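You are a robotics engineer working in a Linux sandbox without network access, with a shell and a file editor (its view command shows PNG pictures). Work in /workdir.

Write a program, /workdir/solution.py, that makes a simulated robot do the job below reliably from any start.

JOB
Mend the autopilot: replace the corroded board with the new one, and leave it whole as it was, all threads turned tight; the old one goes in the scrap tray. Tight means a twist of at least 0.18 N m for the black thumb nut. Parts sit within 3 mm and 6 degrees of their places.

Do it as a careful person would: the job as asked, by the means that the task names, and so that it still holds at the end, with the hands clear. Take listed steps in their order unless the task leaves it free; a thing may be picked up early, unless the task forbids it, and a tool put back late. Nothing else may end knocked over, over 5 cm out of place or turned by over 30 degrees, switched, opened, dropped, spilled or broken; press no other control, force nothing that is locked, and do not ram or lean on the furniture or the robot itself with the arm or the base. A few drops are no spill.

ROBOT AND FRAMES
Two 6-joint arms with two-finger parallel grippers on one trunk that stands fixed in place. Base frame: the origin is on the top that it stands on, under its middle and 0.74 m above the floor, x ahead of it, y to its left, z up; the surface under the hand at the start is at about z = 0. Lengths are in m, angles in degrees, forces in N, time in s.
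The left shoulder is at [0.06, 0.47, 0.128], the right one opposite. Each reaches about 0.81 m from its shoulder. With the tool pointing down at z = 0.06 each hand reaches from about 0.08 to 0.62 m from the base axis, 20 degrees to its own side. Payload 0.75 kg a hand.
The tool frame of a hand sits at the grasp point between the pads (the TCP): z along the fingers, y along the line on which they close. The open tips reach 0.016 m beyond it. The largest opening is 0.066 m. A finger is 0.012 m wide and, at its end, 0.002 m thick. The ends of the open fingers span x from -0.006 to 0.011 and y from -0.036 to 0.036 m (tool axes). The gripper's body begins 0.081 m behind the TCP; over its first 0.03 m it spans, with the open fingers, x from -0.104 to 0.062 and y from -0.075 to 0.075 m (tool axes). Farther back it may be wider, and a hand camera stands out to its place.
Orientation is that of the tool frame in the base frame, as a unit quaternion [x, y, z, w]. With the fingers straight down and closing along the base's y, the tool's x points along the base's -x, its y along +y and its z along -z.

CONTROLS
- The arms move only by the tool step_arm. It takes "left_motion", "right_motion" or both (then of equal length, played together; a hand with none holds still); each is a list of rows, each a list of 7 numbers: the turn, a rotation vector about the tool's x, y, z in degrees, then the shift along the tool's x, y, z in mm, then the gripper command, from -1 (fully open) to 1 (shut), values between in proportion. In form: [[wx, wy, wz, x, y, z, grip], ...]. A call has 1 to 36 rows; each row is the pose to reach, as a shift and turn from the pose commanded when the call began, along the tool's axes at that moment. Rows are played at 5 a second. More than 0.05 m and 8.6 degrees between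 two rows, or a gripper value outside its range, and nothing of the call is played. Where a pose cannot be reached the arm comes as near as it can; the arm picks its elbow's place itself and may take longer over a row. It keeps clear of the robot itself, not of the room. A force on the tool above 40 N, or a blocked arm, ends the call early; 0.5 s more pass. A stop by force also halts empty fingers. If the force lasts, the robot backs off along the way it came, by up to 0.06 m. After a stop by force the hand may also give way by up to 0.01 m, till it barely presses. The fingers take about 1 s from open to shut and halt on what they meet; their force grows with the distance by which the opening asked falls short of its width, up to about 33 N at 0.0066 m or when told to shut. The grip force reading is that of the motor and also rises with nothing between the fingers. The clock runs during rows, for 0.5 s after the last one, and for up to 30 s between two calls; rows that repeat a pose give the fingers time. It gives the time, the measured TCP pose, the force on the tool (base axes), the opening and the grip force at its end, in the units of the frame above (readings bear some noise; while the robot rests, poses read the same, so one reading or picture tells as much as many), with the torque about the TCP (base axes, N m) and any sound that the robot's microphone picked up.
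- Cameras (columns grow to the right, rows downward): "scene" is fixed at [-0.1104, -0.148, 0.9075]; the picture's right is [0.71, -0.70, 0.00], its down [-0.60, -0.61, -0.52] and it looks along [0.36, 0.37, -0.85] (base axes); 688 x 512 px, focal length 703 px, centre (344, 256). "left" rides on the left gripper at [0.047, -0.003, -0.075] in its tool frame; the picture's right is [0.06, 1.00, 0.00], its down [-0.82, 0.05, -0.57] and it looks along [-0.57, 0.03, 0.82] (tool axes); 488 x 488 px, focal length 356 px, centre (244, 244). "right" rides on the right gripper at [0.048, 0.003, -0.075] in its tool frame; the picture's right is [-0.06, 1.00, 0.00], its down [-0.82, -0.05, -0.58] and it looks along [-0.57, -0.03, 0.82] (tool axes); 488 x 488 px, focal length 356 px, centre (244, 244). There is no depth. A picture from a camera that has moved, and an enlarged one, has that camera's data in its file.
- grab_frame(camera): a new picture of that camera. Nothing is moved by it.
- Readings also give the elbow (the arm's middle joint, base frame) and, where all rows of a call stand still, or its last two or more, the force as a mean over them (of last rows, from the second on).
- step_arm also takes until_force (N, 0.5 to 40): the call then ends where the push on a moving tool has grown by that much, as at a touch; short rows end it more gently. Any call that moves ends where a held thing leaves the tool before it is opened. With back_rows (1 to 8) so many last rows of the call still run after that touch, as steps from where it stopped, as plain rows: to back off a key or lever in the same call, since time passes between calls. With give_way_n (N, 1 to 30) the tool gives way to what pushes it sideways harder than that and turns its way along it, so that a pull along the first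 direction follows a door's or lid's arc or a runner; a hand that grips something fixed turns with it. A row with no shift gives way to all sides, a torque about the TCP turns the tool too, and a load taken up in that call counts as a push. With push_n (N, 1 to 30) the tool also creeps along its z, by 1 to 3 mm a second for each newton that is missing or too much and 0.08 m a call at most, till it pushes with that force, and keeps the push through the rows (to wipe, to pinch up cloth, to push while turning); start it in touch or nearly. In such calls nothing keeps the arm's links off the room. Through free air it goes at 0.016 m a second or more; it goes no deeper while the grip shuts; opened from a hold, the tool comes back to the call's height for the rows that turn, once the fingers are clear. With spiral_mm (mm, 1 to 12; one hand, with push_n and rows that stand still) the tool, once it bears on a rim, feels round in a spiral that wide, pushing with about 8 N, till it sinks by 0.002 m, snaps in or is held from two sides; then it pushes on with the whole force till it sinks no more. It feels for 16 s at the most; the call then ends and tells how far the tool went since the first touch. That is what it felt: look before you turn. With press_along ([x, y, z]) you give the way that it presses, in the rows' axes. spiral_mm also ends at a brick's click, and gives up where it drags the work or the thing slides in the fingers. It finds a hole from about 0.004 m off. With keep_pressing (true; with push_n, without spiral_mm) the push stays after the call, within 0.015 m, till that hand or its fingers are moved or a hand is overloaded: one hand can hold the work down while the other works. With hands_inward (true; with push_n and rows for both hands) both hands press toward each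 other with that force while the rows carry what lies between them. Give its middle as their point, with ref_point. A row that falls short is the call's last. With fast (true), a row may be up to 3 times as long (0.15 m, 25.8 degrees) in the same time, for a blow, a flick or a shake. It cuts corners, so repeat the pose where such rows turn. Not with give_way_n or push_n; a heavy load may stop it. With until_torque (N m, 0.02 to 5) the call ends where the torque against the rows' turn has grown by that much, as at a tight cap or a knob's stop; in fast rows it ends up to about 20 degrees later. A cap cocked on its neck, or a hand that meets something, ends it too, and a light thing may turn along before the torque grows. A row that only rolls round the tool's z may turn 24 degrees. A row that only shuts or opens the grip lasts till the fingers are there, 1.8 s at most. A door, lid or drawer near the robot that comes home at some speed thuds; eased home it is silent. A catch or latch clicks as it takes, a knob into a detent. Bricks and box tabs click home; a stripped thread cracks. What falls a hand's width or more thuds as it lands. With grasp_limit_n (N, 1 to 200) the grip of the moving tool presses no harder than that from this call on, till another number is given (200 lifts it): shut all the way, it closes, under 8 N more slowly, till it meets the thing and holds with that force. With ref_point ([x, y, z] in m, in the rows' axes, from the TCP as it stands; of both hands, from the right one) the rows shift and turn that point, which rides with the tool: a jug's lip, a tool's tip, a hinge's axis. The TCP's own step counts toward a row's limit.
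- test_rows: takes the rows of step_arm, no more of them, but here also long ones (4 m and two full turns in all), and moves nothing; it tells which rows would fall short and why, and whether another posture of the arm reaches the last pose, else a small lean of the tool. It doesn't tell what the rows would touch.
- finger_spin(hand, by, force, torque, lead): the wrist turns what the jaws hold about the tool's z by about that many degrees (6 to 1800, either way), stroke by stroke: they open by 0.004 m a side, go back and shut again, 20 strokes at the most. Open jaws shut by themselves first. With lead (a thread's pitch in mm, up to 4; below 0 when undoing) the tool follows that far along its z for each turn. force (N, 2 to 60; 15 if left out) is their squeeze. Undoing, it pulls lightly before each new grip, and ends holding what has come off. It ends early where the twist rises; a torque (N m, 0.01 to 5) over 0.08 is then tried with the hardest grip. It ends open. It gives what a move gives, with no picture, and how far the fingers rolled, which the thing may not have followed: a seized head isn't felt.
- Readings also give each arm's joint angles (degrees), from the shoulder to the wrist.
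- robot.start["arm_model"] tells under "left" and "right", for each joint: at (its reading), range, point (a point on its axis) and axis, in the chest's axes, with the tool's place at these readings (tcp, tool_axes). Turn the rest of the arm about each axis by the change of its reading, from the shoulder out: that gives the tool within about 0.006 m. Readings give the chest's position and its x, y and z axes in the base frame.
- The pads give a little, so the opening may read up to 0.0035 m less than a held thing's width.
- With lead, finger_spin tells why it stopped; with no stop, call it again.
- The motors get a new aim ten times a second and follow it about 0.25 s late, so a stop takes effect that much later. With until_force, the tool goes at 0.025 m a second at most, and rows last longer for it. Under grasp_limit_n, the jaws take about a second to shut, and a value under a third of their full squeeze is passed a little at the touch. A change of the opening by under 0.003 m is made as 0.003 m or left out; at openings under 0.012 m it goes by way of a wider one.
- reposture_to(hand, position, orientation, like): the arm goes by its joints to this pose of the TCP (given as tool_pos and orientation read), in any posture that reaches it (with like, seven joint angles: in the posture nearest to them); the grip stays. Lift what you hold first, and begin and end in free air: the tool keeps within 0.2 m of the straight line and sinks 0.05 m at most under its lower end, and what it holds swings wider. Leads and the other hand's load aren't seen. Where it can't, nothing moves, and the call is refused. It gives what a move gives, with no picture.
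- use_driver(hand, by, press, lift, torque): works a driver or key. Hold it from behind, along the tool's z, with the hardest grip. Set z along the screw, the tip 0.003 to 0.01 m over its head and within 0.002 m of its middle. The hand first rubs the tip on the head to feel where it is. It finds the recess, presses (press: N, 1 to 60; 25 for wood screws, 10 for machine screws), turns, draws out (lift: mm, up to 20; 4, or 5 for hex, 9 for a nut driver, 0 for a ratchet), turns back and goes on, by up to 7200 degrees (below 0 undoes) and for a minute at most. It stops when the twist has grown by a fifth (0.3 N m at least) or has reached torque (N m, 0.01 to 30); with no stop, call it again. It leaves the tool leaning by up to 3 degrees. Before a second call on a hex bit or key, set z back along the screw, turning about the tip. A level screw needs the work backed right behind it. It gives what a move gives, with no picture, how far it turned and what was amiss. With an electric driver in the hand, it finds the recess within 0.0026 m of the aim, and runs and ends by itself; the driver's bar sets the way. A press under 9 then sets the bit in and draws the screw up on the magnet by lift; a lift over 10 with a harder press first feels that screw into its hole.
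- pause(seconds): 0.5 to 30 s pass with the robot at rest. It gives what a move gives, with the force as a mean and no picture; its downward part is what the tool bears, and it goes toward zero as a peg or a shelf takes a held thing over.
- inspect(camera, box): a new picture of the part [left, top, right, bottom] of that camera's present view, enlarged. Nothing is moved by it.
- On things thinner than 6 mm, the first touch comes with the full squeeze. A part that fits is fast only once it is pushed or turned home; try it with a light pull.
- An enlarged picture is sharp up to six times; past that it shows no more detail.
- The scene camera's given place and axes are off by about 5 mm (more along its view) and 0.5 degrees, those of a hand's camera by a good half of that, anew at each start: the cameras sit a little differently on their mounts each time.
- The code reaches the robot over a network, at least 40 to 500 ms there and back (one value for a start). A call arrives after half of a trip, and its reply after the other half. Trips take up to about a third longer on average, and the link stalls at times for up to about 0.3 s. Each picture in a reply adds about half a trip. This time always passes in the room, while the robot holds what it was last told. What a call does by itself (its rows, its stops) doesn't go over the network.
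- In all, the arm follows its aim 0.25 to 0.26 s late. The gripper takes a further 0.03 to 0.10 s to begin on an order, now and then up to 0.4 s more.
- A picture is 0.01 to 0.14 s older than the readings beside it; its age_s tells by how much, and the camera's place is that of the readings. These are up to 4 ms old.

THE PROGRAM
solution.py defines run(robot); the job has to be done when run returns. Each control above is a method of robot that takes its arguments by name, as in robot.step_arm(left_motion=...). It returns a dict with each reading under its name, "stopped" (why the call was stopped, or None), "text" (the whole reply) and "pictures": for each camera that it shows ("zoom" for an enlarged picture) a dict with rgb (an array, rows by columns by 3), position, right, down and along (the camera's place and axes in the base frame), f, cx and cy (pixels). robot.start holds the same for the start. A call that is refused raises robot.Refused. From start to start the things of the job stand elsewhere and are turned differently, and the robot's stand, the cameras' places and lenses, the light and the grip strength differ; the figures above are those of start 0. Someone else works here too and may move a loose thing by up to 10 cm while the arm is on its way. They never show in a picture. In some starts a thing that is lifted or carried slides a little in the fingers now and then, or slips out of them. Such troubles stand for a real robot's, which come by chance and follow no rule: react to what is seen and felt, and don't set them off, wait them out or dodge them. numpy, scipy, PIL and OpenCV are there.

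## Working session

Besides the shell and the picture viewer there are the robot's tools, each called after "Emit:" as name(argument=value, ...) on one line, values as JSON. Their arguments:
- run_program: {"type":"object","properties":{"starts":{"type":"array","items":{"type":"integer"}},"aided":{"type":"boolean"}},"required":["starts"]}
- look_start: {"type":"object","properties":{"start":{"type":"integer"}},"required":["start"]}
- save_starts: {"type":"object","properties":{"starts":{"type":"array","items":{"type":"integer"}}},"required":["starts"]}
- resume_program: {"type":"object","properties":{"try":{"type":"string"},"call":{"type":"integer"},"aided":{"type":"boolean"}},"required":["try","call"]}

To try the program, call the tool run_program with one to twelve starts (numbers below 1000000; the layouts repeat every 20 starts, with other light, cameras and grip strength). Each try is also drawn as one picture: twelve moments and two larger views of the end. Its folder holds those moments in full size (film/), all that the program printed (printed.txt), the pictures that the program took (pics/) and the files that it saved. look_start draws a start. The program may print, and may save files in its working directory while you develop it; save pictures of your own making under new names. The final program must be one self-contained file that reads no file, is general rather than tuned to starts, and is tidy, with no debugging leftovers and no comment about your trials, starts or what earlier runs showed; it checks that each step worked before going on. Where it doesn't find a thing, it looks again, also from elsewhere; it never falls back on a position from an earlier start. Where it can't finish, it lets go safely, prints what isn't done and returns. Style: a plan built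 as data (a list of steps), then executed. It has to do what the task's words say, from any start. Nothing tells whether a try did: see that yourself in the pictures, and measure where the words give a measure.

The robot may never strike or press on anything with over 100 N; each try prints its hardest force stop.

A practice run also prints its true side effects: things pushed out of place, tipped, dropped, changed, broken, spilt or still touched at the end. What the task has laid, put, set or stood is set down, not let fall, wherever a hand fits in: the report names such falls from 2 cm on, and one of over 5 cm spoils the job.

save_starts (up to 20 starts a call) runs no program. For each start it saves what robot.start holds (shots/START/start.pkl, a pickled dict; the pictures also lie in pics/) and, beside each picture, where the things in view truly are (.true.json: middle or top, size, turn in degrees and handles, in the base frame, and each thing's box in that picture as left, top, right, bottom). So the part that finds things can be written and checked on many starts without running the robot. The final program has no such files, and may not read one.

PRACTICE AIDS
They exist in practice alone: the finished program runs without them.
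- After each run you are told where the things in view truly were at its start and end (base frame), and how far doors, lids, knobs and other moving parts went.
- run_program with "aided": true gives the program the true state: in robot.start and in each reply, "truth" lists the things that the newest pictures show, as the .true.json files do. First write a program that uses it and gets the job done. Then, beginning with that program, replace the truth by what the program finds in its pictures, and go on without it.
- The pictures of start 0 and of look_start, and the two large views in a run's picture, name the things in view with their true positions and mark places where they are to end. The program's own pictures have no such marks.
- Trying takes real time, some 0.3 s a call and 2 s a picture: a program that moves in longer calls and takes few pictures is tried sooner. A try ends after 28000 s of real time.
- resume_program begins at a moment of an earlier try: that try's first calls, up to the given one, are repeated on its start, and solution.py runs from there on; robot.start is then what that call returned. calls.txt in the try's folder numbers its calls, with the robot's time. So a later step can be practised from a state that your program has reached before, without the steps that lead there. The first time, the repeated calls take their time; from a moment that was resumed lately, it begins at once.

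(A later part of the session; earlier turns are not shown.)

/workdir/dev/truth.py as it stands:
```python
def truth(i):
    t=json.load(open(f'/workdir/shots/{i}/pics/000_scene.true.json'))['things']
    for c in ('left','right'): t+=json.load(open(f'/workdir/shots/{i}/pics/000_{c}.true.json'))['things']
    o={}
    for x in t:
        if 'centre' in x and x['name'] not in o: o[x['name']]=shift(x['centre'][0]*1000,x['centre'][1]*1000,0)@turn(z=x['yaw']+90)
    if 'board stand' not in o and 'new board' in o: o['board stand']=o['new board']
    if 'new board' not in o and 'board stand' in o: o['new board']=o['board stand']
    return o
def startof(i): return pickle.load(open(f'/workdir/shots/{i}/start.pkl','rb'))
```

```bash
cd /workdir; cat src/f_arm.py src/g_bench.py
```

```text
# ---------------------------------------------------------------- an arm

WIDE_OPEN = 66.0
FINGER = np.array([(1, 1.5, 14, 2), (6.5, 1.5, 14, 2), (-1.5, 4, 4, 4), (7, 4, 4, 4), (-5, 8, -12, 6.5), (8, 8, -12, 6.5),
                   (-9, 13.5, -32, 10), (9, 13.5, -32, 10), (-14, 20, -58, 15), (10, 20, -58, 15)])
PALM = np.r_[grid([-42, 0, 42], [-55, 0, 55], [-101], [21]), grid([-82], [0], [-104, -135], [26]),
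             [(47, 0, -85, 18), (0, 0, -145, 45), (0, 0, -195, 50)]]


def hand_spheres(opening):
    """Spheres (x, y, z, radius) in the tool frame that cover the hand."""
    finger = FINGER + (0, opening / 2, 0, 0)
    return np.r_[finger, finger * (1, -1, 1, 1), PALM]


def paced(steps):
    """Shares of a way, none longer than one in so many steps, with a soft start and end."""
    count = int(np.ceil(steps)) + 2
    speed = np.minimum(np.minimum(np.arange(count) + 1, count - np.arange(count)), 3)
    return (np.cumsum(speed) / speed.sum())[:, None]


class Arm:
    """One arm, moved in true poses. Its commands allow for the joints' sag and friction.

    A joint comes to rest short of its command by its slack, on the side that it came from.
    astray is how far the present command lies from the one that this model gives for the present posture.
    """

    SAG = np.array([0.0, 0.12, 0.12, 0.7, 0.7, 0.0])
    GIVE = np.array([0.25, 0.22, 0.33, 0.7, 0.7, 0.7])
    JITTER = np.array([0.07, 0.12, 0.15, 0.12, 0.18, 0.12])

    def __init__(self, robot, hand):
        self.robot, self.hand = robot, hand
        self.chain = Chain(robot.start, hand)
        self.skew = Skew(self.chain)
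        self.slack = np.array([0.3, 0.65, 0.5, 0.12, 0.12, 0.3])
        self.side, self.astray = np.zeros(6), np.zeros(6)
        self.unsure = np.array([np.diag([1.0, (0.4 * width) ** 2]) for width in self.slack])
        self.grip, self.load, self.hold, self.held_width = -1.0, None, np.eye(4), 0.0
        self._read(robot.start)
        view = View(robot.start["pictures"][hand])
        self.white = view.white
        view.pose = inv(read_pose(robot.start, hand)) @ view.pose
        fit = locate(view, fingers_shape(self.opening), np.eye(4), doubt(3.0, 0.3, view.pose[:3, 3]))
        self.mount = inv(fit.pose) @ view.pose if fit.support > 0.5 else view.pose

    # ---- where it is

    def _read(self, reply):
        rough = np.array(reply[self.hand + "_joint angles"])[JOINTS]
        exact = self.chain.solve(read_pose(reply, self.hand))
        self.q = exact if np.abs(exact - rough).max() < 3 else rough
        self.opening = reply[self.hand + "_opening"] * 1000
        self.push = reply[self.hand + "_ft_force"][2]
        self.twist = -float(np.array(reply[self.hand + "_torque"]) @ read_pose(reply, self.hand)[:3, 2])
        self.heard = " ".join(line for line in reply["text"].splitlines() if line.startswith("heard"))

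    @property
    def payload(self):
        return self.load.mass if self.load else 0.0

    @property
    def pose(self):
        return self.pose_at(self.q)

    @property
    def roll(self):
        """The last joint's angle about the tool's z."""
        return self.q[5] * self.chain.sense

    def pose_at(self, q):
        return nudge(self.chain.forward(q), self.skew.mean(q, self.payload))

    def joints_for(self, goal, rounds=3):
        """The joint readings at which the tool truly stands at the goal."""
        q = self.chain.solve(goal)
        for _ in range(rounds):
            q = self.chain.solve(nudge(goal, -self.skew.mean(q, self.payload)))
        return q

    def reaches(self, goal):
        return bool(np.isfinite(self.chain.strain(self.joints_for(goal))))

    def body(self, tool, q, opening):
        """The centres and radii of spheres that cover the hand and the forearm."""
        spheres = hand_spheres(opening)
        elbow, wrist = self.chain.frames(q)[1][..., 2:3, :], apply(tool, self.chain.wrist[None])
        forearm = wrist + (elbow - wrist) * np.array([[0.25], [0.5], [0.75]])
        return np.concatenate([apply(tool, spheres[:, :3]), forearm], axis=-2), np.r_[spheres[:, 3], 45, 35, 35]

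    def room(self, tool, q, boxes, opening, spare=0.0):
        """The least clearance from the boxes, as a share of that wanted: little at the fingertips, more farther back."""
        centres, radii = self.body(tool, q, opening)
        back = 16 - apply(inv(tool), centres)[..., 2]
        return ((distances(centres, boxes) - radii) / (spare + np.clip(2 + 0.25 * back, 2, 35))).min(axis=-1)

    # ---- commands

    def _aim(self, q, side):
        """The joint command under which the arm comes to rest at q."""
        _, _, own, held = self.chain.mechanics(q)
        return q - self.SAG * own - self.GIVE * self.payload * held + side * self.slack

    @property
    def command(self):
        return self._aim(self.q, self.side) + self.astray

    def _note(self, command):
        self.astray = command - self._aim(self.q, self.side)

    def _forget(self):
        """After a call that has changed the command in a way of its own."""
        self.astray = np.zeros(6)
        self.unsure[:, 0, 0] += 1.0

    def _adapt(self, command, moved, travelled):
        """A Kalman step per joint on the offset of the command and on the slack."""
        self._note(command)
        for j, P in enumerate(self.unsure):
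            P += np.diag([0.03 ** 2 + (travelled / 120) ** 2, 0.005 ** 2 + (travelled / 4000) ** 2])
            if not moved[j] and self.astray[j] * self.side[j] <= 0:
                self.astray[j] = np.clip(self.astray[j], -2 * self.slack[j], 2 * self.slack[j])
                continue
            row = np.array([1.0, self.side[j]])
            gain = P @ row / (row @ P @ row + self.JITTER[j] ** 2)
            P -= np.outer(gain, row @ P)
            self.slack[j] = np.clip(self.slack[j] + gain[1] * self.astray[j], 0.02, 1.4)
            self.astray[j] *= 1 - gain @ row

    def _step(self, rows, **options):
        """One call of step_arm. Returns why it stopped, if it did."""
        try:
            reply = self.robot.step_arm(**{self.hand + "_motion": np.asarray(rows, float).tolist()}, **options)
        except self.robot.Refused as refusal:
            raise Mishap(f"a move of the {self.hand} arm was refused: {refusal}") from refusal
        self._read(reply)
        if reply["stopped"]:
            self._forget()
        thing = self.load
        if thing and (self.opening < self.held_width - 4 or "left the tool" in (reply["stopped"] or "")):
            thing.lose(self.pose @ self.hold)
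            self.carry(None)
            raise Mishap(f"the {thing.name} slipped out of the fingers")
        return reply["stopped"]

    def _play(self, joints, sides, free=True, **options):
        """Runs through joint angles, each with the sides of the slack to take up; free means in free air."""
        for first in range(0, len(joints), 32):
            part, side = joints[first:first + 32], sides[first:first + 32]
            aims, before = np.vstack([self.command, self._aim(part, side)]), self.q
            d = gap(self.chain.forward(aims[:-1]), self.chain.forward(aims[1:]))
            counts = np.maximum(norm(d[:, :3], axis=1) / 47, norm(d[:, 3:], axis=1) / 8.2).astype(int) + 1
            steps = np.vstack([np.linspace(a, b, n + 1)[1:] for a, b, n in zip(aims, aims[1:], counts)])
            steps = inv(self.chain.forward(aims[0])) @ self.chain.forward(steps)
            stopped = self._step(np.c_[rotvec(steps), steps[:, :3, 3], np.full(len(steps), self.grip)], **options)
            if stopped:
                self.side = side[norm(part - self.q, axis=1).argmin()]
                if "until_force" not in options:
                    raise Mishap(f"the {self.hand} arm met something in its way")
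                return stopped
            self.side = side[-1]
            if free:
                moved = self.q * self.side > (np.vstack([before, part]) * self.side).min(axis=0) + 0.05
                self._adapt(aims[-1], moved, norm(gap(self.chain.forward(before), self.chain.forward(self.q))))
            else:
                self._note(aims[-1])
        return None

    def _follow(self, joints, **options):
        """Runs through joint angles, taking up each joint's slack as it turns round."""
        joints = np.vstack([joints, joints[-1]])
        side, farthest, sides = self.side, self.q, []
        for q, ahead in zip(joints, np.vstack([joints[1:], joints[-1]])):
            turned = ((ahead - farthest) * side <= 0) & (np.abs(ahead - farthest) > 0.12)
            side = np.where(turned, np.sign(ahead - farthest), side)
            farthest = np.where((q - farthest) * side > 0, q, farthest)
            sides.append(side)
        return self._play(joints, np.array(sides), **options)

    def work(self, rows, **options):
        """Plays rows in the tool's axes, in touch with something."""
        command, before, self.grip = self.command, self.q, rows[-1][6]
        stopped = self._step(rows, **options)
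        self.side = np.where(np.abs(self.q - before) > 0.3, np.sign(self.q - before), self.side)
        if not stopped:
            self._note(self.chain.solve(self.chain.forward(command) @ pose(rows[-1][3:6], spin(rows[-1][:3]))))
        return stopped

    # ---- moves

    def _reachable(self, goal):
        q = self.joints_for(goal)
        if q[2] < 18 or abs(q[5]) > 174 or q[4] > 125:
            raise Mishap(f"the {self.hand} arm can't reach that far")
        return q

    def glide(self, goal, pace=12.0, **options):
        """Moves along the straight line."""
        start = self.chain.forward(self.q)
        d = gap(start, self.chain.forward(self._reachable(goal)))
        return self._follow(self.chain.solve(nudge(start, d * paced(max(norm(d[:3]) / pace, norm(d[3:]) / 5)))), **options)

    def travel(self, goal, boxes):
        """Moves by the joints, rising and drawing in as far as it takes to keep clear of the boxes."""
        end, choices = self._reachable(goal), grid([0, 50, 110, 190], [0, 50, 110, 190], [590, 460])
        vias = [self.joints_for(self.chain.within_reach(shift(z=choices[:, k]) @ T, choices[:, 2]), 1)
                for k, T in enumerate((self.pose, goal))]
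        for k, own in enumerate((self.q, end)):
            vias[k][(choices[:, k] == 0) & (choices[:, 2] > 500)] = own
            vias[k][np.isinf(self.chain.strain(vias[k]))] = own
        routes = np.stack(np.broadcast_arrays(self.q, *vias, end), axis=1)
        q = routes[:, :-1, None] + np.diff(routes, axis=1)[:, :, None] * np.linspace(0, 1, 20)[:, None]
        tools = self.pose_at(q)
        room = self.room(tools, q, boxes, self.opening, spare=20)
        if self.load:
            room = np.minimum(room, distances(apply(tools @ self.hold, self.load.shape.frame), boxes).min(axis=-1) / 30)
        d = gap(tools[:, :, :-1], tools[:, :, 1:])
        steps = np.maximum(norm(d[..., :3], axis=-1) / 30, norm(d[..., 3:], axis=-1) / 6.5)
        cost = np.sum((steps + 0.02) * (1 + 40 * np.maximum(1 - room[..., 1:], 0) ** 2), axis=(1, 2))
        best = np.argmin(cost + 2 * np.sum(steps.sum(axis=2) > 0, axis=1))
        if room[best].min() < min(0, room[best, 0, 0] - 0.1):
            raise Mishap(f"the {self.hand} arm finds no clear way")
        legs = zip(routes[best], routes[best, 1:], steps[best].max(axis=1) * 19)
        self._follow(np.vstack([a + (b - a) * paced(n) for a, b, n in legs if n > 0] or [end]))

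    def settle(self, goal, within=1.0):
        """Comes to rest at the goal with every joint's slack taken up for a move down."""
        q, onward = self._reachable(goal), self.joints_for(shift(z=-10) @ goal)
        side = np.where(np.abs(onward - q) > 0.12, np.sign(onward - q), np.where(self.side == 0, 1.0, self.side))
        for _ in range(3):
            miss = gap(self.pose, goal)
            if norm(miss[:2]) < within and abs(miss[2]) < 1.5 * within and norm(miss[3:]) < within:
                return
            back = ((q - self.q) * side < -0.05) | (self.side != side)
            behind = np.where(back, q - 0.4 * side, self.q)
            self._play(np.array([behind] * 3 + [(behind + q) / 2, q, q]), np.array([np.where(back, -side, side)] * 2 + [side] * 4))

    def lower(self, goal, depths=(5, 11, 17)):
        """Goes down till something bears the load. Returns how far above the goal it ends."""
        for depth in depths:
            stopped = self.glide(shift(z=-depth) @ goal, pace=5, free=False, until_force=14)
            height = self.pose[2, 3] - goal[2, 3]
            if stopped or height + depth > 2.5:
                break
        return height

    def press(self, newtons):
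        """Bears straight down with about that force where the tool is; with none, no joint presses either way."""
        side, held = self.side, self.chain.mechanics(self.q)[3]
        now = self.q + self.command - self._aim(self.q, 0)
        then = self.q + self.GIVE * held * newtons / 9.81
        self._play(now + (then - now) * np.array([[0.35], [0.7], [1], [1], [1]]), np.zeros((5, 6)), free=False)
        command, self.side = self.command, side
        self._note(command)

    def carry(self, thing, hold=np.eye(4)):
        """Notes what the hand holds from now on, and where."""
        command = self.command
        self.load, self.hold, self.held_width = thing, hold, self.opening
        self._note(command)

    def fingers_to(self, opening):
        if opening == 0 or abs(opening - self.opening) > 2:
            self.work([[0] * 6 + [1 - 2 * opening / WIDE_OPEN]])

    def roll_to(self, roll, rise=(0, 0, 0), **options):
        """Rolls the tool to that angle of the last joint, and shifts the command by rise, in base axes."""
        by, move = roll - self.roll, self.pose[:3, :3].T @ rise
        count = int(np.ceil(abs(by) / 23.5))
        shares = [*np.linspace(0, 1, count + 1)[1:], 1, 1]
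        return self.work([[0, 0, by * share, *(move * share), self.grip] for share in shares], **options)

    # ---- its camera

    def look(self):
        view = View(self.robot.grab_frame(camera=self.hand)["pictures"][self.hand], self.white)
        view.pose = self.pose @ self.mount
        view.blockers = [(fingers_shape(self.opening, 0.8), inv(self.mount))]
        if self.load:
            self._measure_hold(view)
            view.blockers.append((self.load.shape, inv(self.mount) @ self.hold))
        return view

    def _measure_hold(self, view):
        """Finds how the load lies between the pads, where it may slide and swing."""
        tool = self.pose
        axes = np.kron(np.eye(2), tool[:3, :3])
        spread = doubt((2.5, 0.4, 2.5), (0.7, 3.0, 0.7), (0, 0, 10) - self.hold[:3, 3])
        fit = locate(view, self.load.shape, tool @ self.hold, axes @ spread @ axes.T)
        if fit.support > 0.4:
            self.hold = inv(tool) @ fit.pose

    def blur(self, T):
        """The covariance with which a thing at T seems out of place for want of knowing the tool's true pose."""
        L = lever(T[:3, 3] - self.pose[:3, 3])
        return L @ (2.0 * self.skew.covariance(self.q, self.payload) + doubt(1.0, 0.4)) @ L.T

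    def correct(self, view, fit, T, spread):
        """Learns the tool's true pose from the fit of a thing that stands at T, within that spread."""
        tool = self.pose
        back = inv(lever(T[:3, 3] - tool[:3, 3]))
        noise = back @ (inv(fit.information / 4 + inv(doubt(30, 10))) + spread) @ back.T
        self.skew.learn(self.q, self.payload, gap(self.chain.forward(self.q), T @ inv(fit.pose) @ tool), noise)
        view.pose, fit.pose = self.pose @ self.mount, self.pose @ inv(tool) @ fit.pose


# ---------------------------------------------------------------- the things on the bench

class Grasps:
    """Ways to hold a thing: tool poses in its frame and their costs, its width, and the opening to come with."""

    def __init__(self, width, opening, tips, yaws, leans, best=0.0, middle=3.7):
        yaw, lean = grid(yaws, leans).T
        axes = turn(z=yaw) @ DOWN @ turn(y=lean)
        lowest = apply(axes, [(-1.25, 0, 16), (8.7, 0, 16)])[..., 2].min(axis=-1)
        pad = apply(axes, (middle, 0, 10))
        self.poses = shift(-pad[:, 0], -pad[:, 1], tips - lowest) @ axes
        self.costs = 0.6 * ((lean - best) / 40) ** 2
        self.width, self.opening = width, opening


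class Thing:
    """Something on the bench: it lies by itself, is on another thing, or is in a hand.

    period is the turn after which it looks the same. seat is its place in the autopilot, and
    hovers are the heights over the seat at which the hand pauses to look; the first is clear of it.
    """

    def __init__(self, name, shape, period=360, grasps=None, seat=None, hovers=(), mass=0.0):
        self.name, self.shape, self.period, self.grasps = name, shape, period, grasps
        self.seat, self.hovers, self.mass = seat, hovers, mass
        self.rest = np.eye(4)
        self.put(None)

    def put(self, local, on=None, spread=3.0):
        """Notes its pose, in the frame of what it is on, and by how many mm that may be off."""
        self.local, self.on, self.spread, self.lost = local, on, spread, False

    def lose(self, T):
        self.put(flatten(T, self.rest), spread=15.0)
        self.lost = True

    @property
    def root(self):
        return self.on or self

    @property
    def pose(self):
        if self.on is None:
            return self.local
        return None if self.on.pose is None else self.on.pose @ self.local


def make_things():
    leans = np.arange(-40, 41, 10)
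    nut = Grasps(26.5, 42, 3.5, range(0, 360, 30), [0], middle=0)
    board = Grasps(12, 36, 51, (0, 180), np.arange(-60, 61, 7.5), best=-12)
    things = [Thing("autopilot", autopilot_shape()), Thing("leaflet", leaflet_shape()),
              Thing("tray", tray_shape(), 90), Thing("stand", stand_shape(), 180),
              Thing("cover", cover_shape(), 180, Grasps(13.5, 40, 92, (90, 270), leans), shift(z=16), (112,), 0.27),
              Thing("bar", bar_shape(), 180, Grasps(16, 40, 2.5, (90, 270), leans), shift(z=86.7), (55, 34))]
    for name, y in zip(("left nut", "right nut"), STUDS):
        things.append(Thing(name, nut_shape(), 10, nut, shift(0, y, 104), (42, 21)))
    for name, y in zip(("new board", "old board", "second board", "third board"), (SLOTS[0], *SLOTS)):
        things.append(Thing(name, board_shape(), 180, board, shift(0, y, 20), (80, 22)))
    return {thing.name: thing for thing in things}


class Bench:
    """What is known of where the things are, and how pictures keep that up to date."""

    def __init__(self):
        self.things = make_things()
        self.autopilot = self["autopilot"]
        for thing in self.things.values():
            if thing.seat is not None:
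                thing.put(thing.seat, self.autopilot)
        self["new board"].put(ON_STAND, self["stand"])

    def __getitem__(self, name):
        return self.things[name]

    def placed(self):
        return [thing for thing in self.things.values() if thing.pose is not None]

    def loose(self):
        return [thing for thing in self.placed() if thing.on is None and thing is not self.autopilot]

    def whole(self, root):
        """The shape of a thing with all that is on it."""
        shape = Shape().join(root.shape, np.eye(4))
        shape.probes = root.shape.probes
        for other in self.things.values():
            if other.on is root:
                shape.join(other.shape, other.local)
        return shape

    def scene(self, root):
        """The other things, which may hide it."""
        return [(thing.shape, thing.pose) for thing in self.placed() if thing.root is not root and not thing.lost]

    def boxes(self, without=None):
        return fixtures() + [(thing.pose @ middle, half) for thing in self.placed() if thing is not without
                             for middle, half in thing.shape.boxes]

    def take_bearings(self, view, arm):
        """Corrects the arm's true pose by the autopilot, if enough of that is in view."""
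        T, shape, scene = self.autopilot.pose, self.whole(self.autopilot), self.scene(self.autopilot)
        if view.contour(shape, T, scene)[2].sum() < 50:
            return False
        fit = locate(view, shape, T, arm.blur(T), scene)
        if fit.support < 0.45 or fit.count < 50:
            return False
        arm.correct(view, fit, T, np.zeros((6, 6)))
        return True

    def _candidates(self, view, thing):
        """Poses that the colours in view suggest: anywhere, or within a shove of where the thing last was."""
        places = grid(np.arange(-40, 760, 7), np.arange(-580, 581, 7), [0])
        if thing.pose is not None:
            places = places[norm(places[:, :2] - thing.pose[:2, 3], axis=1) < 180]
        yaws = np.arange(-50, 51, 5.0) if thing.period == 360 else np.arange(0, thing.period, 10.0)
        found = scan(view, thing.shape, turn(z=yaws) @ thing.rest, places[view.sees(places, border=-80)])
        others = [other.pose for other in self.placed() if other.root is not thing and not other.lost]
        return [T for _, T in found if not any(near(T, other, 22) for other in others)]

    def find(self, view, arm, thing):
        """Looks for a thing that lies by itself. Both its edges and its colours have to bear it out."""
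        shape, scene, best, merit = self.whole(thing), self.scene(thing), None, 0.55
        starts = [(T, 6.0, 0.0) for T in self._candidates(view, thing)]
        if thing.pose is not None:
            starts = [(thing.pose, thing.spread, 0.05)] + [s for s in starts if not near(s[0], thing.pose, thing.spread + 3, 8)]
        for T, spread, bonus in starts:
            blur = arm.blur(T) if arm else doubt(5, 0.4, view.pose[:3, 3] - T[:3, 3])
            fit = locate(view, shape, T, sliding(spread, min(spread, 4)) + blur, scene)
            agreement = view.agreement(shape, fit.pose)
            worth = fit.quality + 0.2 * agreement + bonus
            if fit.count > 10 and agreement > 0.2 and worth > merit:
                best, merit = fit, worth
        if best:
            self._accept(view, arm, thing, best)
        return bool(best)

    def _accept(self, view, arm, thing, fit):
        if arm:
            arm.correct(view, fit, flatten(fit.pose, thing.rest), sliding(50, 30))
        way = fit.pose[:3, 3] - view.pose[:3, 3]
        T = flatten(pose(way * (thing.rest[2, 3] - fit.pose[2, 3]) / min(way[2], -100)) @ fit.pose, thing.rest)
        turns = np.round(yaw_of((thing.rest if thing.pose is None else thing.pose) @ inv(T)) / thing.period)
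        thing.put(nudge(T, np.r_[0, 0, 0, 0, 0, turns * thing.period]), spread=2.0 if arm else 10.0)

    def refresh(self, view):
        """Follows up the things that the scene camera no longer shows in their places."""
        for thing in self.loose():
            before = thing.pose, None, thing.spread
            if view.agreement(thing.shape, thing.pose) < -0.2 and self.find(view, None, thing):
                if near(before[0], thing.pose, 20, 15):
                    thing.put(*before)
```

```bash
cd /workdir; cat src/h_job.py
```

```text
# ---------------------------------------------------------------- the job

TRIES = 6
FULL_ROLL = 160.0
TIGHT = 0.28
TABLE_HOVER = 45.0


class Places:
    """Poses at which a thing may be set down, in the frame of what it goes on, and their costs."""

    def __init__(self, on, poses, costs=0.0):
        self.on, self.poses = on, poses.reshape(-1, 4, 4)
        self.costs = np.broadcast_to(costs, poses.shape[:-2]).ravel()

    @property
    def frame(self):
        return self.on.pose if self.on else np.eye(4)


def lettering(view, T):
    """The white print on the handle of a board at T, seen from straight above."""
    points = grid(np.arange(-22, 22.1, 0.4), np.arange(-5.2, 5.3, 0.4), [66])
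    pixels = view.project(apply(T, points)).astype(np.float32).reshape(-1, 27, 2)
    return cv2.remap(view.tone.min(axis=2), pixels[..., 0], pixels[..., 1], cv2.INTER_LINEAR)


class Job:
    def __init__(self, robot):
        self.robot, self.bench = robot, Bench()
        self.autopilot = self.bench.autopilot
        self.arms = [Arm(robot, "left"), Arm(robot, "right")]
        self.first_view = View(robot.start["pictures"]["scene"])
        self.print_on_old = None

    # ---- getting about

    def other(self, arm):
        return self.arms[arm is self.arms[0]]

    def obstacles(self, arm):
        other = self.other(arm)
        centres, radii = other.body(other.pose, other.q, other.opening)
        hand = box((centres - radii[:, None])[:-3].min(axis=0), (centres + radii[:, None])[:-3].max(axis=0))
        return self.bench.boxes() + [hand]

    def park(self, arm):
        """Takes the hand high up to its own side, looking toward the middle."""
        side = np.sign(arm.chain.shoulder[1])
        goal = shift(270, 410 * side, 290) @ turn(z=-90 * side) @ DOWN
        if not near(arm.pose, goal, 40, 20):
            arm.travel(goal, self.obstacles(arm))

    def go(self, arm, goal):
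        self.park(self.other(arm))
        if not near(arm.pose, goal, 6, 3):
            arm.travel(goal, self.obstacles(arm))

    def rise(self, arm, height):
        arm.glide(arm.chain.within_reach(shift(z=height) @ arm.pose, 590))

    # ---- looking

    def overview(self):
        return View(self.robot.grab_frame(camera="scene")["pictures"]["scene"], self.first_view.white)

    def lookouts(self, thing):
        """Arms and poses from which to look: first at where the thing last was, then all over the table."""
        aims = [] if thing.pose is None else [thing.pose[:2, 3]] * 2
        for k, aim in enumerate([*aims, *grid([150, 420], [-130, 130]), *grid([300], [-400, 400]), *grid([520], [-330, 330])]):
            arm = min(self.arms, key=lambda arm: norm(arm.chain.shoulder[:2] - aim))
            x, y = aim - arm.chain.shoulder[:2]
            heading = np.degrees(np.arctan2(y, x)) + (70 * np.sign(aim[1]) if k == 1 and aims else 0)
            goal = arm.chain.within_reach(shift(*aim) @ turn(z=heading) @ shift(x=-70, z=290) @ DOWN)
            if arm.reaches(goal):
                yield arm, goal

    def seek(self, thing):
        """Looks for a thing that lies by itself, with the scene camera and then with the hands' cameras."""
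        if self.bench.find(self.overview(), None, thing):
            return
        for arm, goal in self.lookouts(thing):
            self.go(arm, goal)
            arm.fingers_to(WIDE_OPEN)
            if self.bench.find(arm.look(), arm, thing):
                return
        raise Stuck(f"the {thing.name} is nowhere to be seen")

    def sight(self, arm, root):
        """Learns from a picture how the hand stands to a thing."""
        view, before = arm.look(), root.pose
        if root is self.autopilot:
            if not self.bench.take_bearings(view, arm) and not arm.load:
                raise Mishap("the autopilot can't be made out")
        elif not self.bench.find(view, arm, root):
            root.lost = True
            raise Mishap(f"the {root.name} isn't where it was")
        if not near(before, root.pose, 35, 20):
            raise Mishap(f"the {root.name} has been moved")
        return view

    # ---- choosing arm, grasp and place

    def hovers(self, thing, on):
        return thing.hovers if on is self.autopilot else (TABLE_HOVER,)

    def effort(self, arm, thing, tools, on):
        """The cost of holding the thing with the tool at these poses, and of lifting it from there."""
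        poses = shift(z=[[5], [self.hovers(thing, on)[0]]]) @ tools
        q = arm.joints_for(poses, 1)
        cost = arm.chain.strain(q).sum(axis=0)
        ok = np.isfinite(cost)
        room = arm.room(poses[:, ok], q[:, ok], self.bench.boxes(thing), thing.grasps.opening)
        cost[ok] += np.where(room < 0.25, np.inf, 4 * np.maximum(1 - room, 0) ** 2).sum(axis=0)
        if on is self.autopilot:
            cost += np.sum((self.autopilot.pose - tools)[..., :2, 3] * tools[..., :2, 0], axis=-1) / 100
        return cost

    def place_costs(self, arm, thing, grasp, places):
        return self.effort(arm, thing, places.frame @ places.poses @ grasp, places.on) + places.costs

    def choose(self, thing, places):
        """The arm and the grasp with which the thing is best taken to one of the places."""
        grasps, choices = thing.grasps, []
        for arm in self.arms:
            costs = grasps.costs + self.effort(arm, thing, thing.pose @ grasps.poses, thing.on)
            for k in np.argsort(costs)[:np.isfinite(costs).sum()]:
                if costs[k] < min((choice[0] for choice in choices), default=np.inf):
                    choices.append((costs[k] + self.place_costs(arm, thing, grasps.poses[k], places).min(), arm, k))
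        cost, arm, k = min(choices, key=lambda choice: choice[0], default=(np.inf, None, 0))
        if np.isinf(cost):
            raise Mishap(f"neither arm has the room and the reach to move the {thing.name}")
        return arm, grasps.poses[k]

    def spots(self, thing):
        """Free places on the table, the nearer to the autopilot the better."""
        yaws = np.array([-120, 0, 120] if thing.period < 90 else [-45, 0, 45, 90])
        poses = pose(grid(np.arange(100, 481, 30), np.arange(-450, 451, 30), [0]))[:, None] @ turn(z=yaws)
        free = distances(apply(poses, thing.shape.frame), self.bench.boxes(thing)[1:]).min(axis=-1)
        wanted = 100 if thing.shape.frame[:, 2].max() > 80 else 70
        costs = 8 * np.maximum(1 - free / wanted, 0) ** 2 + norm(gap(self.autopilot.pose, poses)[..., :2], axis=-1) / 400
        keep = (free > 25) & (costs < costs.min() + 1.5)
        return Places(None, poses[keep], (costs + np.abs(yaws) / 450)[keep])

    def seats(self, thing):
        return Places(self.autopilot, thing.seat @ turn(z=np.arange(0, 360, 30) if thing.period < 90 else 0))

    def in_tray(self):
        x, y, yaw = grid([-18, 0, 18], [-18, 0, 18], np.arange(0, 360, 15)).T
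        return Places(self.bench["tray"], shift(x, y, TRAY_FLOOR) @ turn(z=yaw), np.hypot(x, y) / 40)

    # ---- taking and setting down

    def survey_for(self, thing, places):
        """Brings the hand that is to move the thing to where it sees all of it."""
        arm, grasp = self.choose(thing, places)
        self.go(arm, arm.chain.within_reach(thing.pose @ grasp @ shift(z=-90)))
        arm.fingers_to(WIDE_OPEN)
        return arm, grasp, self.sight(arm, thing.root)

    def approach(self, thing, places):
        """Brings the fingers, by sight, to just over the thing."""
        arm, grasp, _ = self.survey_for(thing, places)
        arm.fingers_to(thing.grasps.opening)
        arm.glide(shift(z=27) @ thing.pose @ grasp)
        self.sight(arm, thing.root)
        return arm, grasp

    def descend(self, arm, goal):
        if not near(arm.pose, shift(z=27) @ goal, 6, 4):
            arm.glide(shift(z=27) @ goal, pace=8)
        arm.glide(goal, pace=8)
        arm.settle(goal, within=1.5)

    def grip(self, arm, thing):
        arm.fingers_to(0)
        if abs(arm.opening - thing.grasps.width) > 3.5:
            raise Mishap(f"the fingers missed the {thing.name}")

    def lift(self, arm, thing, grasp):
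        """Takes the gripped thing up; the pads have lined it up with the hand but for sliding and swinging."""
        off = inv(arm.pose) @ thing.pose @ grasp
        arm.carry(thing, shift(off[0, 3], 0, off[2, 3]) @ turn(y=rotvec(off)[1]) @ inv(grasp))
        goal = shift(z=self.hovers(thing, thing.on)[0]) @ thing.pose @ inv(arm.hold)
        thing.put(None)
        arm.glide(goal, pace=9)

    def take(self, thing, places):
        arm, grasp = self.approach(thing, places)
        self.descend(arm, thing.pose @ grasp)
        self.grip(arm, thing)
        self.lift(arm, thing, grasp)
        return arm

    def bring(self, arm, places):
        """Carries the load to just over the best of the places, by sight. Returns that place."""
        costs = self.place_costs(arm, arm.load, inv(arm.hold), places)
        if np.isinf(costs.min()):
            raise Mishap(f"there is no place that the {arm.load.name} can be brought to")
        local = places.poses[costs.argmin()]
        for k, height in enumerate(self.hovers(arm.load, places.on)):
            goal = shift(z=height) @ places.frame @ local @ inv(arm.hold)
            arm.glide(goal, pace=9) if k else self.go(arm, goal)
            self.sight(arm, places.on or self.autopilot)
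        return local

    def seat(self, arm, T, height, allowed=2.5):
        """Lowers the load from that height to T; where it sits up, tries a little to each side."""
        for offset in ((0, 0), (2.5, 0), (-2.5, 0), (0, 2.5), (0, -2.5)):
            goal = T @ shift(*offset) @ inv(arm.hold)
            if any(offset):
                arm.glide(shift(z=height + 8) @ goal, pace=9)
                arm.look()
                goal = T @ shift(*offset) @ inv(arm.hold)
            arm.settle(shift(z=height) @ goal)
            if arm.lower(goal) < allowed:
                return
        raise Mishap(f"the {arm.load.name} won't go down into its place")

    def let_go(self, arm, local, on):
        thing = arm.load
        arm.press(0)
        arm.carry(None)
        thing.put(local, on)
        arm.fingers_to(thing.grasps.opening)
        self.rise(arm, 60)

    def set_down(self, arm, places):
        local = self.bring(arm, places)
        allowed = 2.5 if places.on is self.autopilot else 8.0
        self.seat(arm, places.frame @ local, self.hovers(arm.load, places.on)[-1], allowed)
        self.let_go(arm, local, places.on)

    # ---- threads

    def regrip(self, arm, nut, roll, place):
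        """Lets go of the nut, rolls back, draws the tool toward the place and grips again."""
        arm.fingers_to(38)
        arm.roll_to(roll, np.clip(0.6 * (place - arm.pose[:3, 3]), -2, 2) + 0.15 * UP * np.sign(roll))
        self.grip(arm, nut)

    def comes_off(self, arm):
        """Whether the gripped nut follows a light pull."""
        start = arm.pose
        arm.glide(shift(z=4) @ start, free=False)
        if arm.pose[2, 3] > start[2, 3] + 1.5:
            return True
        arm.press(0)
        return False

    def come_down_rolled(self, arm, nut, grasp, roll):
        """Grips the nut on its stud with the last joint at that angle. Returns the grasp."""
        arm.roll_to(roll)
        grasp = grasp @ turn(z=yaw_of(inv(nut.pose @ grasp) @ arm.pose))
        self.descend(arm, nut.pose @ grasp)
        arm.press(0)
        self.grip(arm, nut)
        return grasp

    def tighten(self, arm, nut):
        """Turns the nut down in strokes till the twist rises, then on in small steps till it is tight."""
        idle = [0.1]
        for _ in range(16):
            nut.put(shift(z=max(nut.local[2, 3] - nut.seat[2, 3] - 0.9, 0)) @ nut.seat, self.autopilot)
            self.regrip(arm, nut, -FULL_ROLL, apply(nut.pose, nut.grasps.poses[0, :3, 3]))
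            if not arm.roll_to(FULL_ROLL, -0.9 * UP, until_torque=0.1) and arm.twist < np.median(idle) + 0.1:
                idle.append(arm.twist)
                continue
            self.regrip(arm, nut, -FULL_ROLL, apply(nut.pose, nut.grasps.poses[0, :3, 3]))
            twists = []
            while len(twists) < 2 or (twists[-1] > 0.1 and len(twists) < 14):
                arm.roll_to(arm.roll + 8)
                twists.append(arm.twist - np.median(idle))
                if len(twists) > 1 and min(twists[-2:]) > TIGHT - 0.03 or twists[-1] > TIGHT + 0.08:
                    return
        raise Mishap(f"the {nut.name} doesn't get tight")

    # ---- the steps of the plan

    def survey(self, *things):
        for thing in things:
            self.bench.find(self.first_view, None, thing)
        for arm in self.arms:
            self.park(arm)
        view = self.overview()
        for thing in things:
            if not self.bench.find(view, None, thing) and thing.pose is None:
                self.seek(thing)
        for arm in self.arms:
            self.bench.take_bearings(arm.look(), arm)

    def unscrew(self, nut):
        if nut.on is not self.autopilot:
            return
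        arm, grasp = self.approach(nut, self.spots(nut))
        self.come_down_rolled(arm, nut, grasp, FULL_ROLL)
        for stroke in range(16):
            arm.roll_to(-FULL_ROLL, 0.9 * UP)
            nut.put(shift(z=min(nut.local[2, 3] - nut.seat[2, 3] + 0.9, 6)) @ nut.seat, self.autopilot)
            if nut.local[2, 3] > nut.seat[2, 3] + 5 and self.comes_off(arm):
                break
            self.regrip(arm, nut, FULL_ROLL, apply(nut.pose, grasp[:3, 3]))
        else:
            raise Mishap(f"the {nut.name} doesn't come off")
        nut.put(shift(z=3) @ nut.local, self.autopilot)
        self.lift(arm, nut, grasp @ turn(z=yaw_of(inv(nut.pose @ grasp) @ arm.pose)))
        self.set_down(arm, self.spots(nut))

    def lay_aside(self, thing):
        if thing.on is self.autopilot:
            self.set_down(self.take(thing, self.spots(thing)), self.spots(thing))

    def pick_out(self, old, *others):
        """The board to be replaced is the one of the new board's colour."""
        _, _, view = self.survey_for(old, self.spots(old))
        green = [view.evidence("green", apply(board.pose, grid(range(-30, 31, 3), [-4, 0, 4], [66]))).mean() for board in (old, *others)]
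        if max(green) < 0.25:
            raise Mishap("no board matches the new one")
        if np.argmax(green):
            found = others[np.argmax(green) - 1]
            old.seat, found.seat = found.seat, old.seat
            for board in (old, found):
                board.put(board.seat, self.autopilot)
        self.bench["new board"].seat = old.seat
        self.print_on_old = lettering(view, old.pose)

    def scrap(self, board, tray):
        if board.on is not tray:
            self.set_down(self.take(board, self.in_tray()), self.in_tray())

    def tell_ends(self, board):
        """The board is keyed: its lettering has to read the same way as the old one's did."""
        _, _, view = self.survey_for(board, self.seats(board))
        pattern = self.print_on_old[8:-8, 3:-3]
        match = [cv2.matchTemplate(lettering(view, board.pose @ turn(z=yaw)), pattern, cv2.TM_CCOEFF_NORMED).max() for yaw in (0, 180)]
        if match[1] > match[0]:
            board.root.put(board.root.pose @ turn(z=180))

    def plug_in(self, board):
        arm = self.take(board, self.seats(board))
        local = self.bring(arm, self.seats(board))
        self.seat(arm, self.autopilot.pose @ local, board.hovers[-1], allowed=4.0)
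        for newtons in (14, 20, 26, 31, 35):
            arm.press(newtons)
            if "snap" in arm.heard or "click" in arm.heard:
                return self.let_go(arm, local, self.autopilot)
        raise Mishap(f"the {board.name} doesn't snap in")

    def put_back(self, thing):
        self.set_down(self.take(thing, self.seats(thing)), self.seats(thing))

    def screw_on(self, nut):
        if nut.on is self.autopilot:
            arm, grasp = self.approach(nut, self.seats(nut))
            self.come_down_rolled(arm, nut, grasp, -FULL_ROLL)
        else:
            arm = self.take(nut, self.seats(nut))
            self.bring(arm, self.seats(nut))
            arm.roll_to(-FULL_ROLL)
            T = self.autopilot.pose @ shift(z=6) @ nut.seat
            self.seat(arm, T @ turn(z=yaw_of(inv(T) @ arm.pose @ arm.hold)), nut.hovers[-1] - 6, allowed=4.5)
            arm.press(5)
            arm.roll_to(FULL_ROLL, until_torque=0.15)
            if self.comes_off(arm):
                raise Mishap(f"the {nut.name} hasn't caught its thread")
            arm.carry(None)
            nut.put(shift(z=5) @ nut.seat, self.autopilot)
        self.tighten(arm, nut)
        nut.put(nut.seat, self.autopilot)
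        arm.fingers_to(nut.grasps.opening)
        self.rise(arm, 60)

    def withdraw(self):
        for arm in self.arms:
            self.park(arm)

    # ---- when something goes wrong

    def tidy_up(self):
        """Empties the hands and finds what has gone astray."""
        for arm in self.arms:
            if arm.load:
                self.rise(arm, arm.load.hovers[0] if arm.pose[2, 3] < 160 else 0)
                self.set_down(arm, self.spots(arm.load))
            elif arm.pose[2, 3] < 180:
                arm.press(0)
                arm.fingers_to(40)
                self.rise(arm, 60)
        for thing in self.bench.loose():
            if thing.lost:
                self.seek(thing)

    def perform(self, action, names):
        for attempt in range(TRIES):
            try:
                if attempt:
                    self.tidy_up()
                elif self.bench.loose():
                    self.bench.refresh(self.overview())
                return action(self, *(self.bench[name] for name in names))
            except Mishap as mishap:
                print(f"  {mishap}")
        raise Stuck(f"{TRIES} tries have failed")

    def give_up(self):
        for action in (self.tidy_up, self.withdraw):
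            try:
                action()
            except (Mishap, Stuck) as trouble:
                print(f"  {trouble}")


PLAN = [
    ("find the things", Job.survey, ["autopilot", "leaflet", "tray", "stand"]),
    ("undo the left nut and lay it aside", Job.unscrew, ["left nut"]),
    ("undo the right nut and lay it aside", Job.unscrew, ["right nut"]),
    ("lift off the cover", Job.lay_aside, ["cover"]),
    ("lift off the bar", Job.lay_aside, ["bar"]),
    ("pick out the corroded board", Job.pick_out, ["old board", "second board", "third board"]),
    ("put the corroded board in the tray", Job.scrap, ["old board", "tray"]),
    ("see which way round the new board stands", Job.tell_ends, ["new board"]),
    ("plug in the new board", Job.plug_in, ["new board"]),
    ("put the bar back", Job.put_back, ["bar"]),
    ("put the cover back", Job.put_back, ["cover"]),
    ("screw the right nut on tight", Job.screw_on, ["right nut"]),
    ("screw the left nut on tight", Job.screw_on, ["left nut"]),
    ("take the hands clear", Job.withdraw, []),
]


def run(robot):
    job = Job(robot)
    for number, (words, action, names) in enumerate(PLAN):
        print(words)
        try:
            job.perform(action, names)
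        except Stuck as trouble:
            job.give_up()
            print(f"Stopped: {trouble}. Not done: " + "; ".join(step[0] for step in PLAN[number:]))
            return
    print("The autopilot is mended.")
```

```bash
cd /workdir; cat dev/trace.py dev/lib.py dev/fake.py; ls runs; ls runs/016 | head -50
```

```text
import pickle, time, glob
LOG=[];OFFSET=[0]
np.set_printoptions(precision=1,suppress=True,linewidth=200)
class Rec:
    def __init__(s,robot):
        s.r=robot; s.start=robot.start; s.Refused=robot.Refused; s.last=s.seen=s.start; LOG.append(('start',{},s.start))
    def __getattr__(s,n):
        def f(**k):
            t=time.time();r=getattr(s.r,n)(**k);r['wall']=time.time()-t
            LOG.append((n,k,r))
            if 'left_tool_pos' in r:
                s.last=r
                ex=[l[:110] for l in r['text'].split('\n') if l.startswith(('heard','stopped'))]
                if ex: say('    !',ex)
            if r.get('truth'): s.seen=r
            return r
        return f
def say(*a): print(f'[{len(LOG)-1+OFFSET[0]}]',*a,flush=True)
TN={'cover':'cover','bar':'bar','nut':'nut','stand':'stand','tray':'tray','leaflet':'leaflet','new board':'new','old board':'corroded','autopilot':'cover'}
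OFF=[np.zeros(3)]
def tru(name,T):
    key=next((v for k,v in TN.items() if k in name),'?');r=next((r for n,k,r in LOG[::-1] if r.get('truth')),None)
    c=[(np.array(t['centre'])*1000+OFF[0],t) for t in (r['truth'] if r else []) if key in t['name'] and 'centre' in t]
    if not c: return ''
    p,t=min(c,key=lambda x:norm(x[0][:2]-T[:2,3]));h={'cover':54,'bar':6,'nut':8,'new':33,'corroded':33,'stand':7.5,'tray':17.5}.get(key,0)
    return f"err {apply(T,(0,0,h))-p} yaw {(yaw_of(T)-t['yaw']-90+90)%180-90:.0f} tilt {t['tilt']}"
def patch(cls,name):
    def deco(f):
        old=getattr(cls,name);setattr(cls,name,lambda *a,**k:f(old,*a,**k))
    return deco
FITS=[];_locate=locate
def locate(*a,**k):
    f=_locate(*a,**k);FITS.append(f);return f
def fs(fits): return ' '.join(f'{f.support:.2f},{f.balance:.2f}/{f.count:.0f}' for f in fits)
@patch(Bench,'take_bearings')
def _(old,s,view,arm,*a,**k):
    p=arm.pose;n=len(FITS);ok=old(s,view,arm,*a,**k);say('  bearings',arm.hand,ok,fs(FITS[n:]),gap(p,arm.pose),'at',arm.pose[:3,3]);return ok
@patch(Bench,'find')
def _(old,s,view,arm,thing,*a,**k):
    p=thing.pose;n=len(FITS);ok=old(s,view,arm,thing,*a,**k);T=thing.pose
    if ok and thing.name=='autopilot':
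        c=[t for t in LOG[0][2].get('truth',[]) if 'cover' in t['name'] and 'centre' in t]
        if c: OFF[0]=(T[:3,3]-np.array(c[0]['centre'])*1000)*(1,1,0)
    say('  find',thing.name,arm.hand if arm else 'scene',ok,fs(FITS[n:]),*([f'agr {view.agreement(thing.shape,T):.2f}',T[:3,3],round(yaw_of(T)),'moved',gap(p,T)[[0,1,5]] if p is not None else '',tru(thing.name,T)] if ok else []));return ok
@patch(Arm,'_measure_hold')
def _(old,s,view):
    h=s.hold;n=len(FITS);old(s,view);say('  hold',s.load.name,fs(FITS[n:]),gap(h,s.hold),tru(s.load.name,s.pose@s.hold))
@patch(Arm,'lower')
def _(old,s,goal,*a,**k):
    m=gap(goal,s.pose);h=old(s,goal,*a,**k);say('  lower from',m,'to',gap(goal,s.pose),'push',s.push);return h
@patch(Arm,'press')
def _(old,s,n,*a,**k):
    p=s.pose;r=old(s,n,*a,**k)
    if n: say('  press',n,s.robot.last[s.hand+'_ft_force'],gap(p,s.pose))
    return r
@patch(Arm,'roll_to')
def _(old,s,roll,*a,**k):
    r=old(s,roll,*a,**k)
    if s.grip==1: say(f'  roll {s.roll:.0f} twist {s.twist:.2f} op {s.opening:.1f}',s.pose[:3,3],s.push)
    return r
@patch(Job,'choose')
def _(old,s,thing,places):
    arm,g=old(s,thing,places);say('  choose',thing.name,arm.hand,'lean',round(np.degrees(np.arcsin(g[0,2]*g[1,1]-g[1,2]*g[0,1]))),'yaw',round(yaw_of(thing.pose@g@DOWN)));return arm,g
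@patch(Job,'lift')
def _(old,s,arm,thing,grasp,*a,**k):
    say('  lift',thing.name,'miss',gap(thing.pose@grasp,arm.pose),'op',round(arm.opening,1));return old(s,arm,thing,grasp,*a,**k)
JOB=[None]
@patch(Arm,'look')
def _(old,s):
    if SAVE: checkpoint(f'look{len(LOG)}',JOB[0])
    return old(s)
@patch(Job,'overview')
def _(old,s):
    if SAVE: checkpoint(f'look{len(LOG)}',JOB[0])
    return old(s)
def checkpoint(name,state):
    class P(pickle.Pickler):
        def persistent_id(s,o):
            if isinstance(o,Rec): return 'R'
            if isinstance(o,type) and globals().get(o.__name__) is o and o.__module__==__name__: return o.__name__
        def reducer_override(s,o):
            if not isinstance(o,(type,Rec)) and type(o).__module__==__name__ and hasattr(o,'__dict__') and globals().get(type(o).__name__) is type(o):
                return (object.__new__,(type(o),),{k:v for k,v in o.__dict__.items() if k not in('edge_maps','colours','tone','logs','maps','frame')})
            return NotImplemented
    with open(f'ck_{name}.pkl','wb') as f: P(f).dump((len(LOG)-1+OFFSET[0],state,OFF[0]))
def restore(run,name,R):
    class U(pickle.Unpickler):
        def persistent_load(s,i): return R if i=='R' else globals()[i]
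    OFFSET[0],state,OFF[0]=U(open(glob.glob(f'/workdir/runs/{run}*/ck_{name}.pkl')[0],'rb')).load()
    return state
RESUME=None;UNTIL=99;SAVE=True
def run(robot):
    R=Rec(robot);t0=time.time()
    try:
        job=restore(*RESUME,R) if RESUME else Job(R)
        JOB[0]=job
        for number,(words,action,names) in enumerate(PLAN):
            if RESUME and number<RESUME[1] or number>UNTIL: continue
            if SAVE: checkpoint(number,job)
            say('STEP',number,words,'t',R.last['time'],'wall',round(time.time()-t0))
            try: job.perform(action,names)
            except Stuck as trouble:
                job.give_up();print('STOPPED',trouble);return
        say('DONE',R.last['time'],'wall',round(time.time()-t0))
    finally:
        if SAVE: pickle.dump(LOG,open('log.pkl','wb'))
import sys,os,pickle,json,glob,time
_src=''.join(open(f).read() for f in sorted(glob.glob('/workdir/src/[a-z]_*.py')))
open('/tmp/_all.py','w').write(_src)
exec(compile(_src,'/tmp/_all.py','exec'))
from PIL import Image
np.set_printoptions(precision=2,suppress=True,linewidth=200)
def loadlog(run): return pickle.load(open(glob.glob(f'/workdir/runs/{run}*/log.pkl')[0],'rb'))
exec(open('/workdir/dev/truth.py').read())
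def draw(v,scene,S=2,gain=1.0):
    im=cv2.resize(np.clip(v.tone*float(gain),0,255).astype(np.uint8),None,fx=S,fy=S,interpolation=cv2.INTER_CUBIC)
    for i,(s,T) in enumerate(scene):
        p,n,w=v.contour(s,T,[x for j,x in enumerate(scene) if j!=i],spacing=4)
        for u,ww in zip(v.project(apply(T,p)),w):
            cv2.circle(im,tuple(np.round(((u+.5)*S-.5)*16).astype(int)),int(6*S),(255,255,0) if ww>=1 else (255,0,255),-1,cv2.LINE_AA,4)
    return im
def tile(ims,out='/tmp/m.png',cols=2):
    h=max(i.shape[0] for i in ims);w=max(i.shape[1] for i in ims)
    W=np.zeros((h*((len(ims)+cols-1)//cols),w*cols,3),np.uint8)
    for k,i in enumerate(ims): W[h*(k//cols):h*(k//cols)+i.shape[0],w*(k%cols):w*(k%cols)+i.shape[1]]=i
    Image.fromarray(W).save(out)
class Replay:
    class Refused(Exception): pass
    def __init__(s,L,i=1): s.L=L;s.i=i;s.start=L[0][2];s.last=L[0][2]
    def __getattr__(s,n):
        def f(**k):
            m,k0,r=s.L[s.i];assert m==n,(m,n,s.i);s.i+=1;return r
        return f
class OnePic:
    def __init__(s,run,n):
        d=glob.glob(f'/workdir/runs/{run}*')[0]
        calls=[int(l.split()[0]) for l in open(d+'/calls.txt') if 'grab_frame' in l]
        files=[f for f in sorted(glob.glob(d+'/pics/*.png'),key=lambda f:int(os.path.basename(f).split('_')[0])) if not os.path.basename(f).startswith('000')]
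        own=looks(run);f=files[own.index(n)+len(files)-len(calls)] if len(files)>=len(calls) else files[own.index(n)]
        s.cam=f[:-4].split('_')[-1];s.pic=json.load(open(f[:-4]+'.json'));s.pic['rgb']=np.array(Image.open(f).convert('RGB'));s.dir=d
    def grab_frame(s,camera): assert camera==s.cam;return {'pictures':{camera:s.pic}}
def at(run,n):
    """job state just before picture n of the run"""
    R=OnePic(run,n)
    class U(pickle.Unpickler):
        def persistent_load(s,i): return R if i=='R' else globals()[i]
    _,job,off=U(open(f'{R.dir}/ck_look{n}.pkl','rb')).load()
    job.off=off;job.cam=R.cam
    job.arm=dict(zip(('left','right'),job.arms)).get(job.cam)
    for t in job.bench.things.values():
        f=_FRESH[t.name];t.shape=f.shape;t.grasps=f.grasps
    return job
_FRESH=make_things()
def looks(run): return sorted(int(os.path.basename(f)[7:-4]) for f in glob.glob(f'/workdir/runs/{run}*/ck_look*.pkl'))
def viewof(job): return job.arm.look() if job.arm else job.overview()
exec(open('/workdir/dev/lib.py').read())
class Fake:
    class Refused(Exception): pass
    def __init__(s,i):
        s.start=startof(i);s.C={h:Chain(s.start,h) for h in('left','right')}
        s.q={h:s.C[h].solve(read_pose(s.start,h)) for h in s.C}
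        s.cmd={h:s.C[h].forward(s.q[h]-Arm.SAG*s.C[h].mechanics(s.q[h])[2]) for h in s.C};s.op={h:66 for h in s.C};s.width=20;s.calls=0;s.rows=0;s.path=[];s.tw=0.1;s.pics=0
    def step_arm(s,left_motion=None,right_motion=None,**k):
        h='left' if left_motion else 'right';rows=np.array(left_motion or right_motion);c=s.C[h]
        assert len(rows)<=36,len(rows)
        Ts=s.cmd[h]@pose(rows[:,3:6],spin(rows[:,:3]));d=gap(np.concatenate([[s.cmd[h]],Ts[:-1]]),Ts)
        ang=norm(d[:,3:],axis=1);pure=np.abs(rows[:,:2]).max()==0
        assert norm(d[:,:3],axis=1).max()<50 and ang.max()<(24 if pure else 8.6),(d,)
        sl=np.array([.3,.65,.5,.12,.12,.3])
        for T in Ts:
            q=c.solve(T);q=q+Arm.SAG*c.mechanics(q)[2];s.q[h]=np.clip(s.q[h],q-sl,q+sl);s.path.append((h,s.q[h]))
        s.cmd[h]=Ts[-1];s.op[h]=max((1-rows[-1,6])*33,s.width);s.calls+=1;s.rows+=len(rows)
        r={'stopped':None,'text':'heard: snap'}
        for h in s.C:
            T=s.C[h].forward(s.q[h]);r.update({h+'_tool_pos':T[:3,3]/1000,h+'_orientation':Rotation.from_matrix(T[:3,:3]).as_quat(),h+'_joint angles':np.insert(s.q[h],2,0),h+'_opening':s.op[h]/1000,h+'_torque':[0,0,-s.tw],h+'_ft_force':[0,0,0]})
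        return r
def trial(i,verbose=True,move={}):
    R=Fake(i);job=Job(R);t=truth(i);B=job.bench
    nm={'autopilot':'autopilot cover','leaflet':'leaflet','tray':'scrap tray','stand':'board stand'}
    def survey(self,*things):
        for th in things: th.put(move.get(th.name,np.eye(4))@t[nm[th.name]])
        for a in self.arms: self.park(a)
    def sight(self,arm,root): R.pics+=1
    Job.sight=sight;Job.overview=lambda s:None;Bench.refresh=lambda s,v:None
    Arm.lower=lambda s,g:(s.glide(g),0)[1];Arm.look=lambda s:None
    Job.comes_off=lambda s,a:a.load is None
    Job.tighten=lambda s,a,n:None
    def wrap(name,f):
        if not hasattr(Job,'_'+name): setattr(Job,'_'+name,getattr(Job,name))
        setattr(Job,name,f)
    def grip(self,arm,thing): R.width=thing.grasps.width;self._grip(arm,thing)
    wrap('grip',grip)
    out=[]
    def choose(self,thing,places):
        arm,g=self._choose(thing,places);T=thing.pose@g
        out.append(f'{thing.name}:{arm.hand[0]} lean {np.degrees(np.arcsin(g[0,2]*g[1,1]-g[1,2]*g[0,1])):.0f} y{yaw_of(g@DOWN):.0f} e{self.effort(arm,thing,T[None],thing.on)[0]:.1f}/{self.place_costs(arm,thing,g,places).min():.1f}');return arm,g
    wrap('choose',choose)
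    def let_go(self,arm,local,on):
        if on is not self.autopilot: out[-1]+=f' ->({local[0,3]:.0f},{local[1,3]:.0f},{yaw_of(local):.0f})'
        self._let_go(arm,local,on)
    wrap('let_go',let_go)
    t0=time.time()
    for words,action,names in PLAN:
        if action is Job.survey: action=survey
        if action in(Job.pick_out,Job.tell_ends): continue
        try: job.perform(action,names)
        except Stuck as e: out.append(f'STUCK {words} {e}');break
    print(i,'calls',R.calls,'rows',R.rows,'pics',R.pics,'cpu',round(time.time()-t0,1),' | '.join(out),flush=True)
    return job
if __name__=='__main__':
    for i in sys.argv[1:]: trial(int(i))
002_start14
003_start0
004_start0
005_start2
006_start3
007_start3
008_start3
009_start3
010_start3
011_start3
012_start3
013_start3
014_start3
015_start3
016_start3
017_start3ls: cannot access 'runs/016': No such file or directory
```

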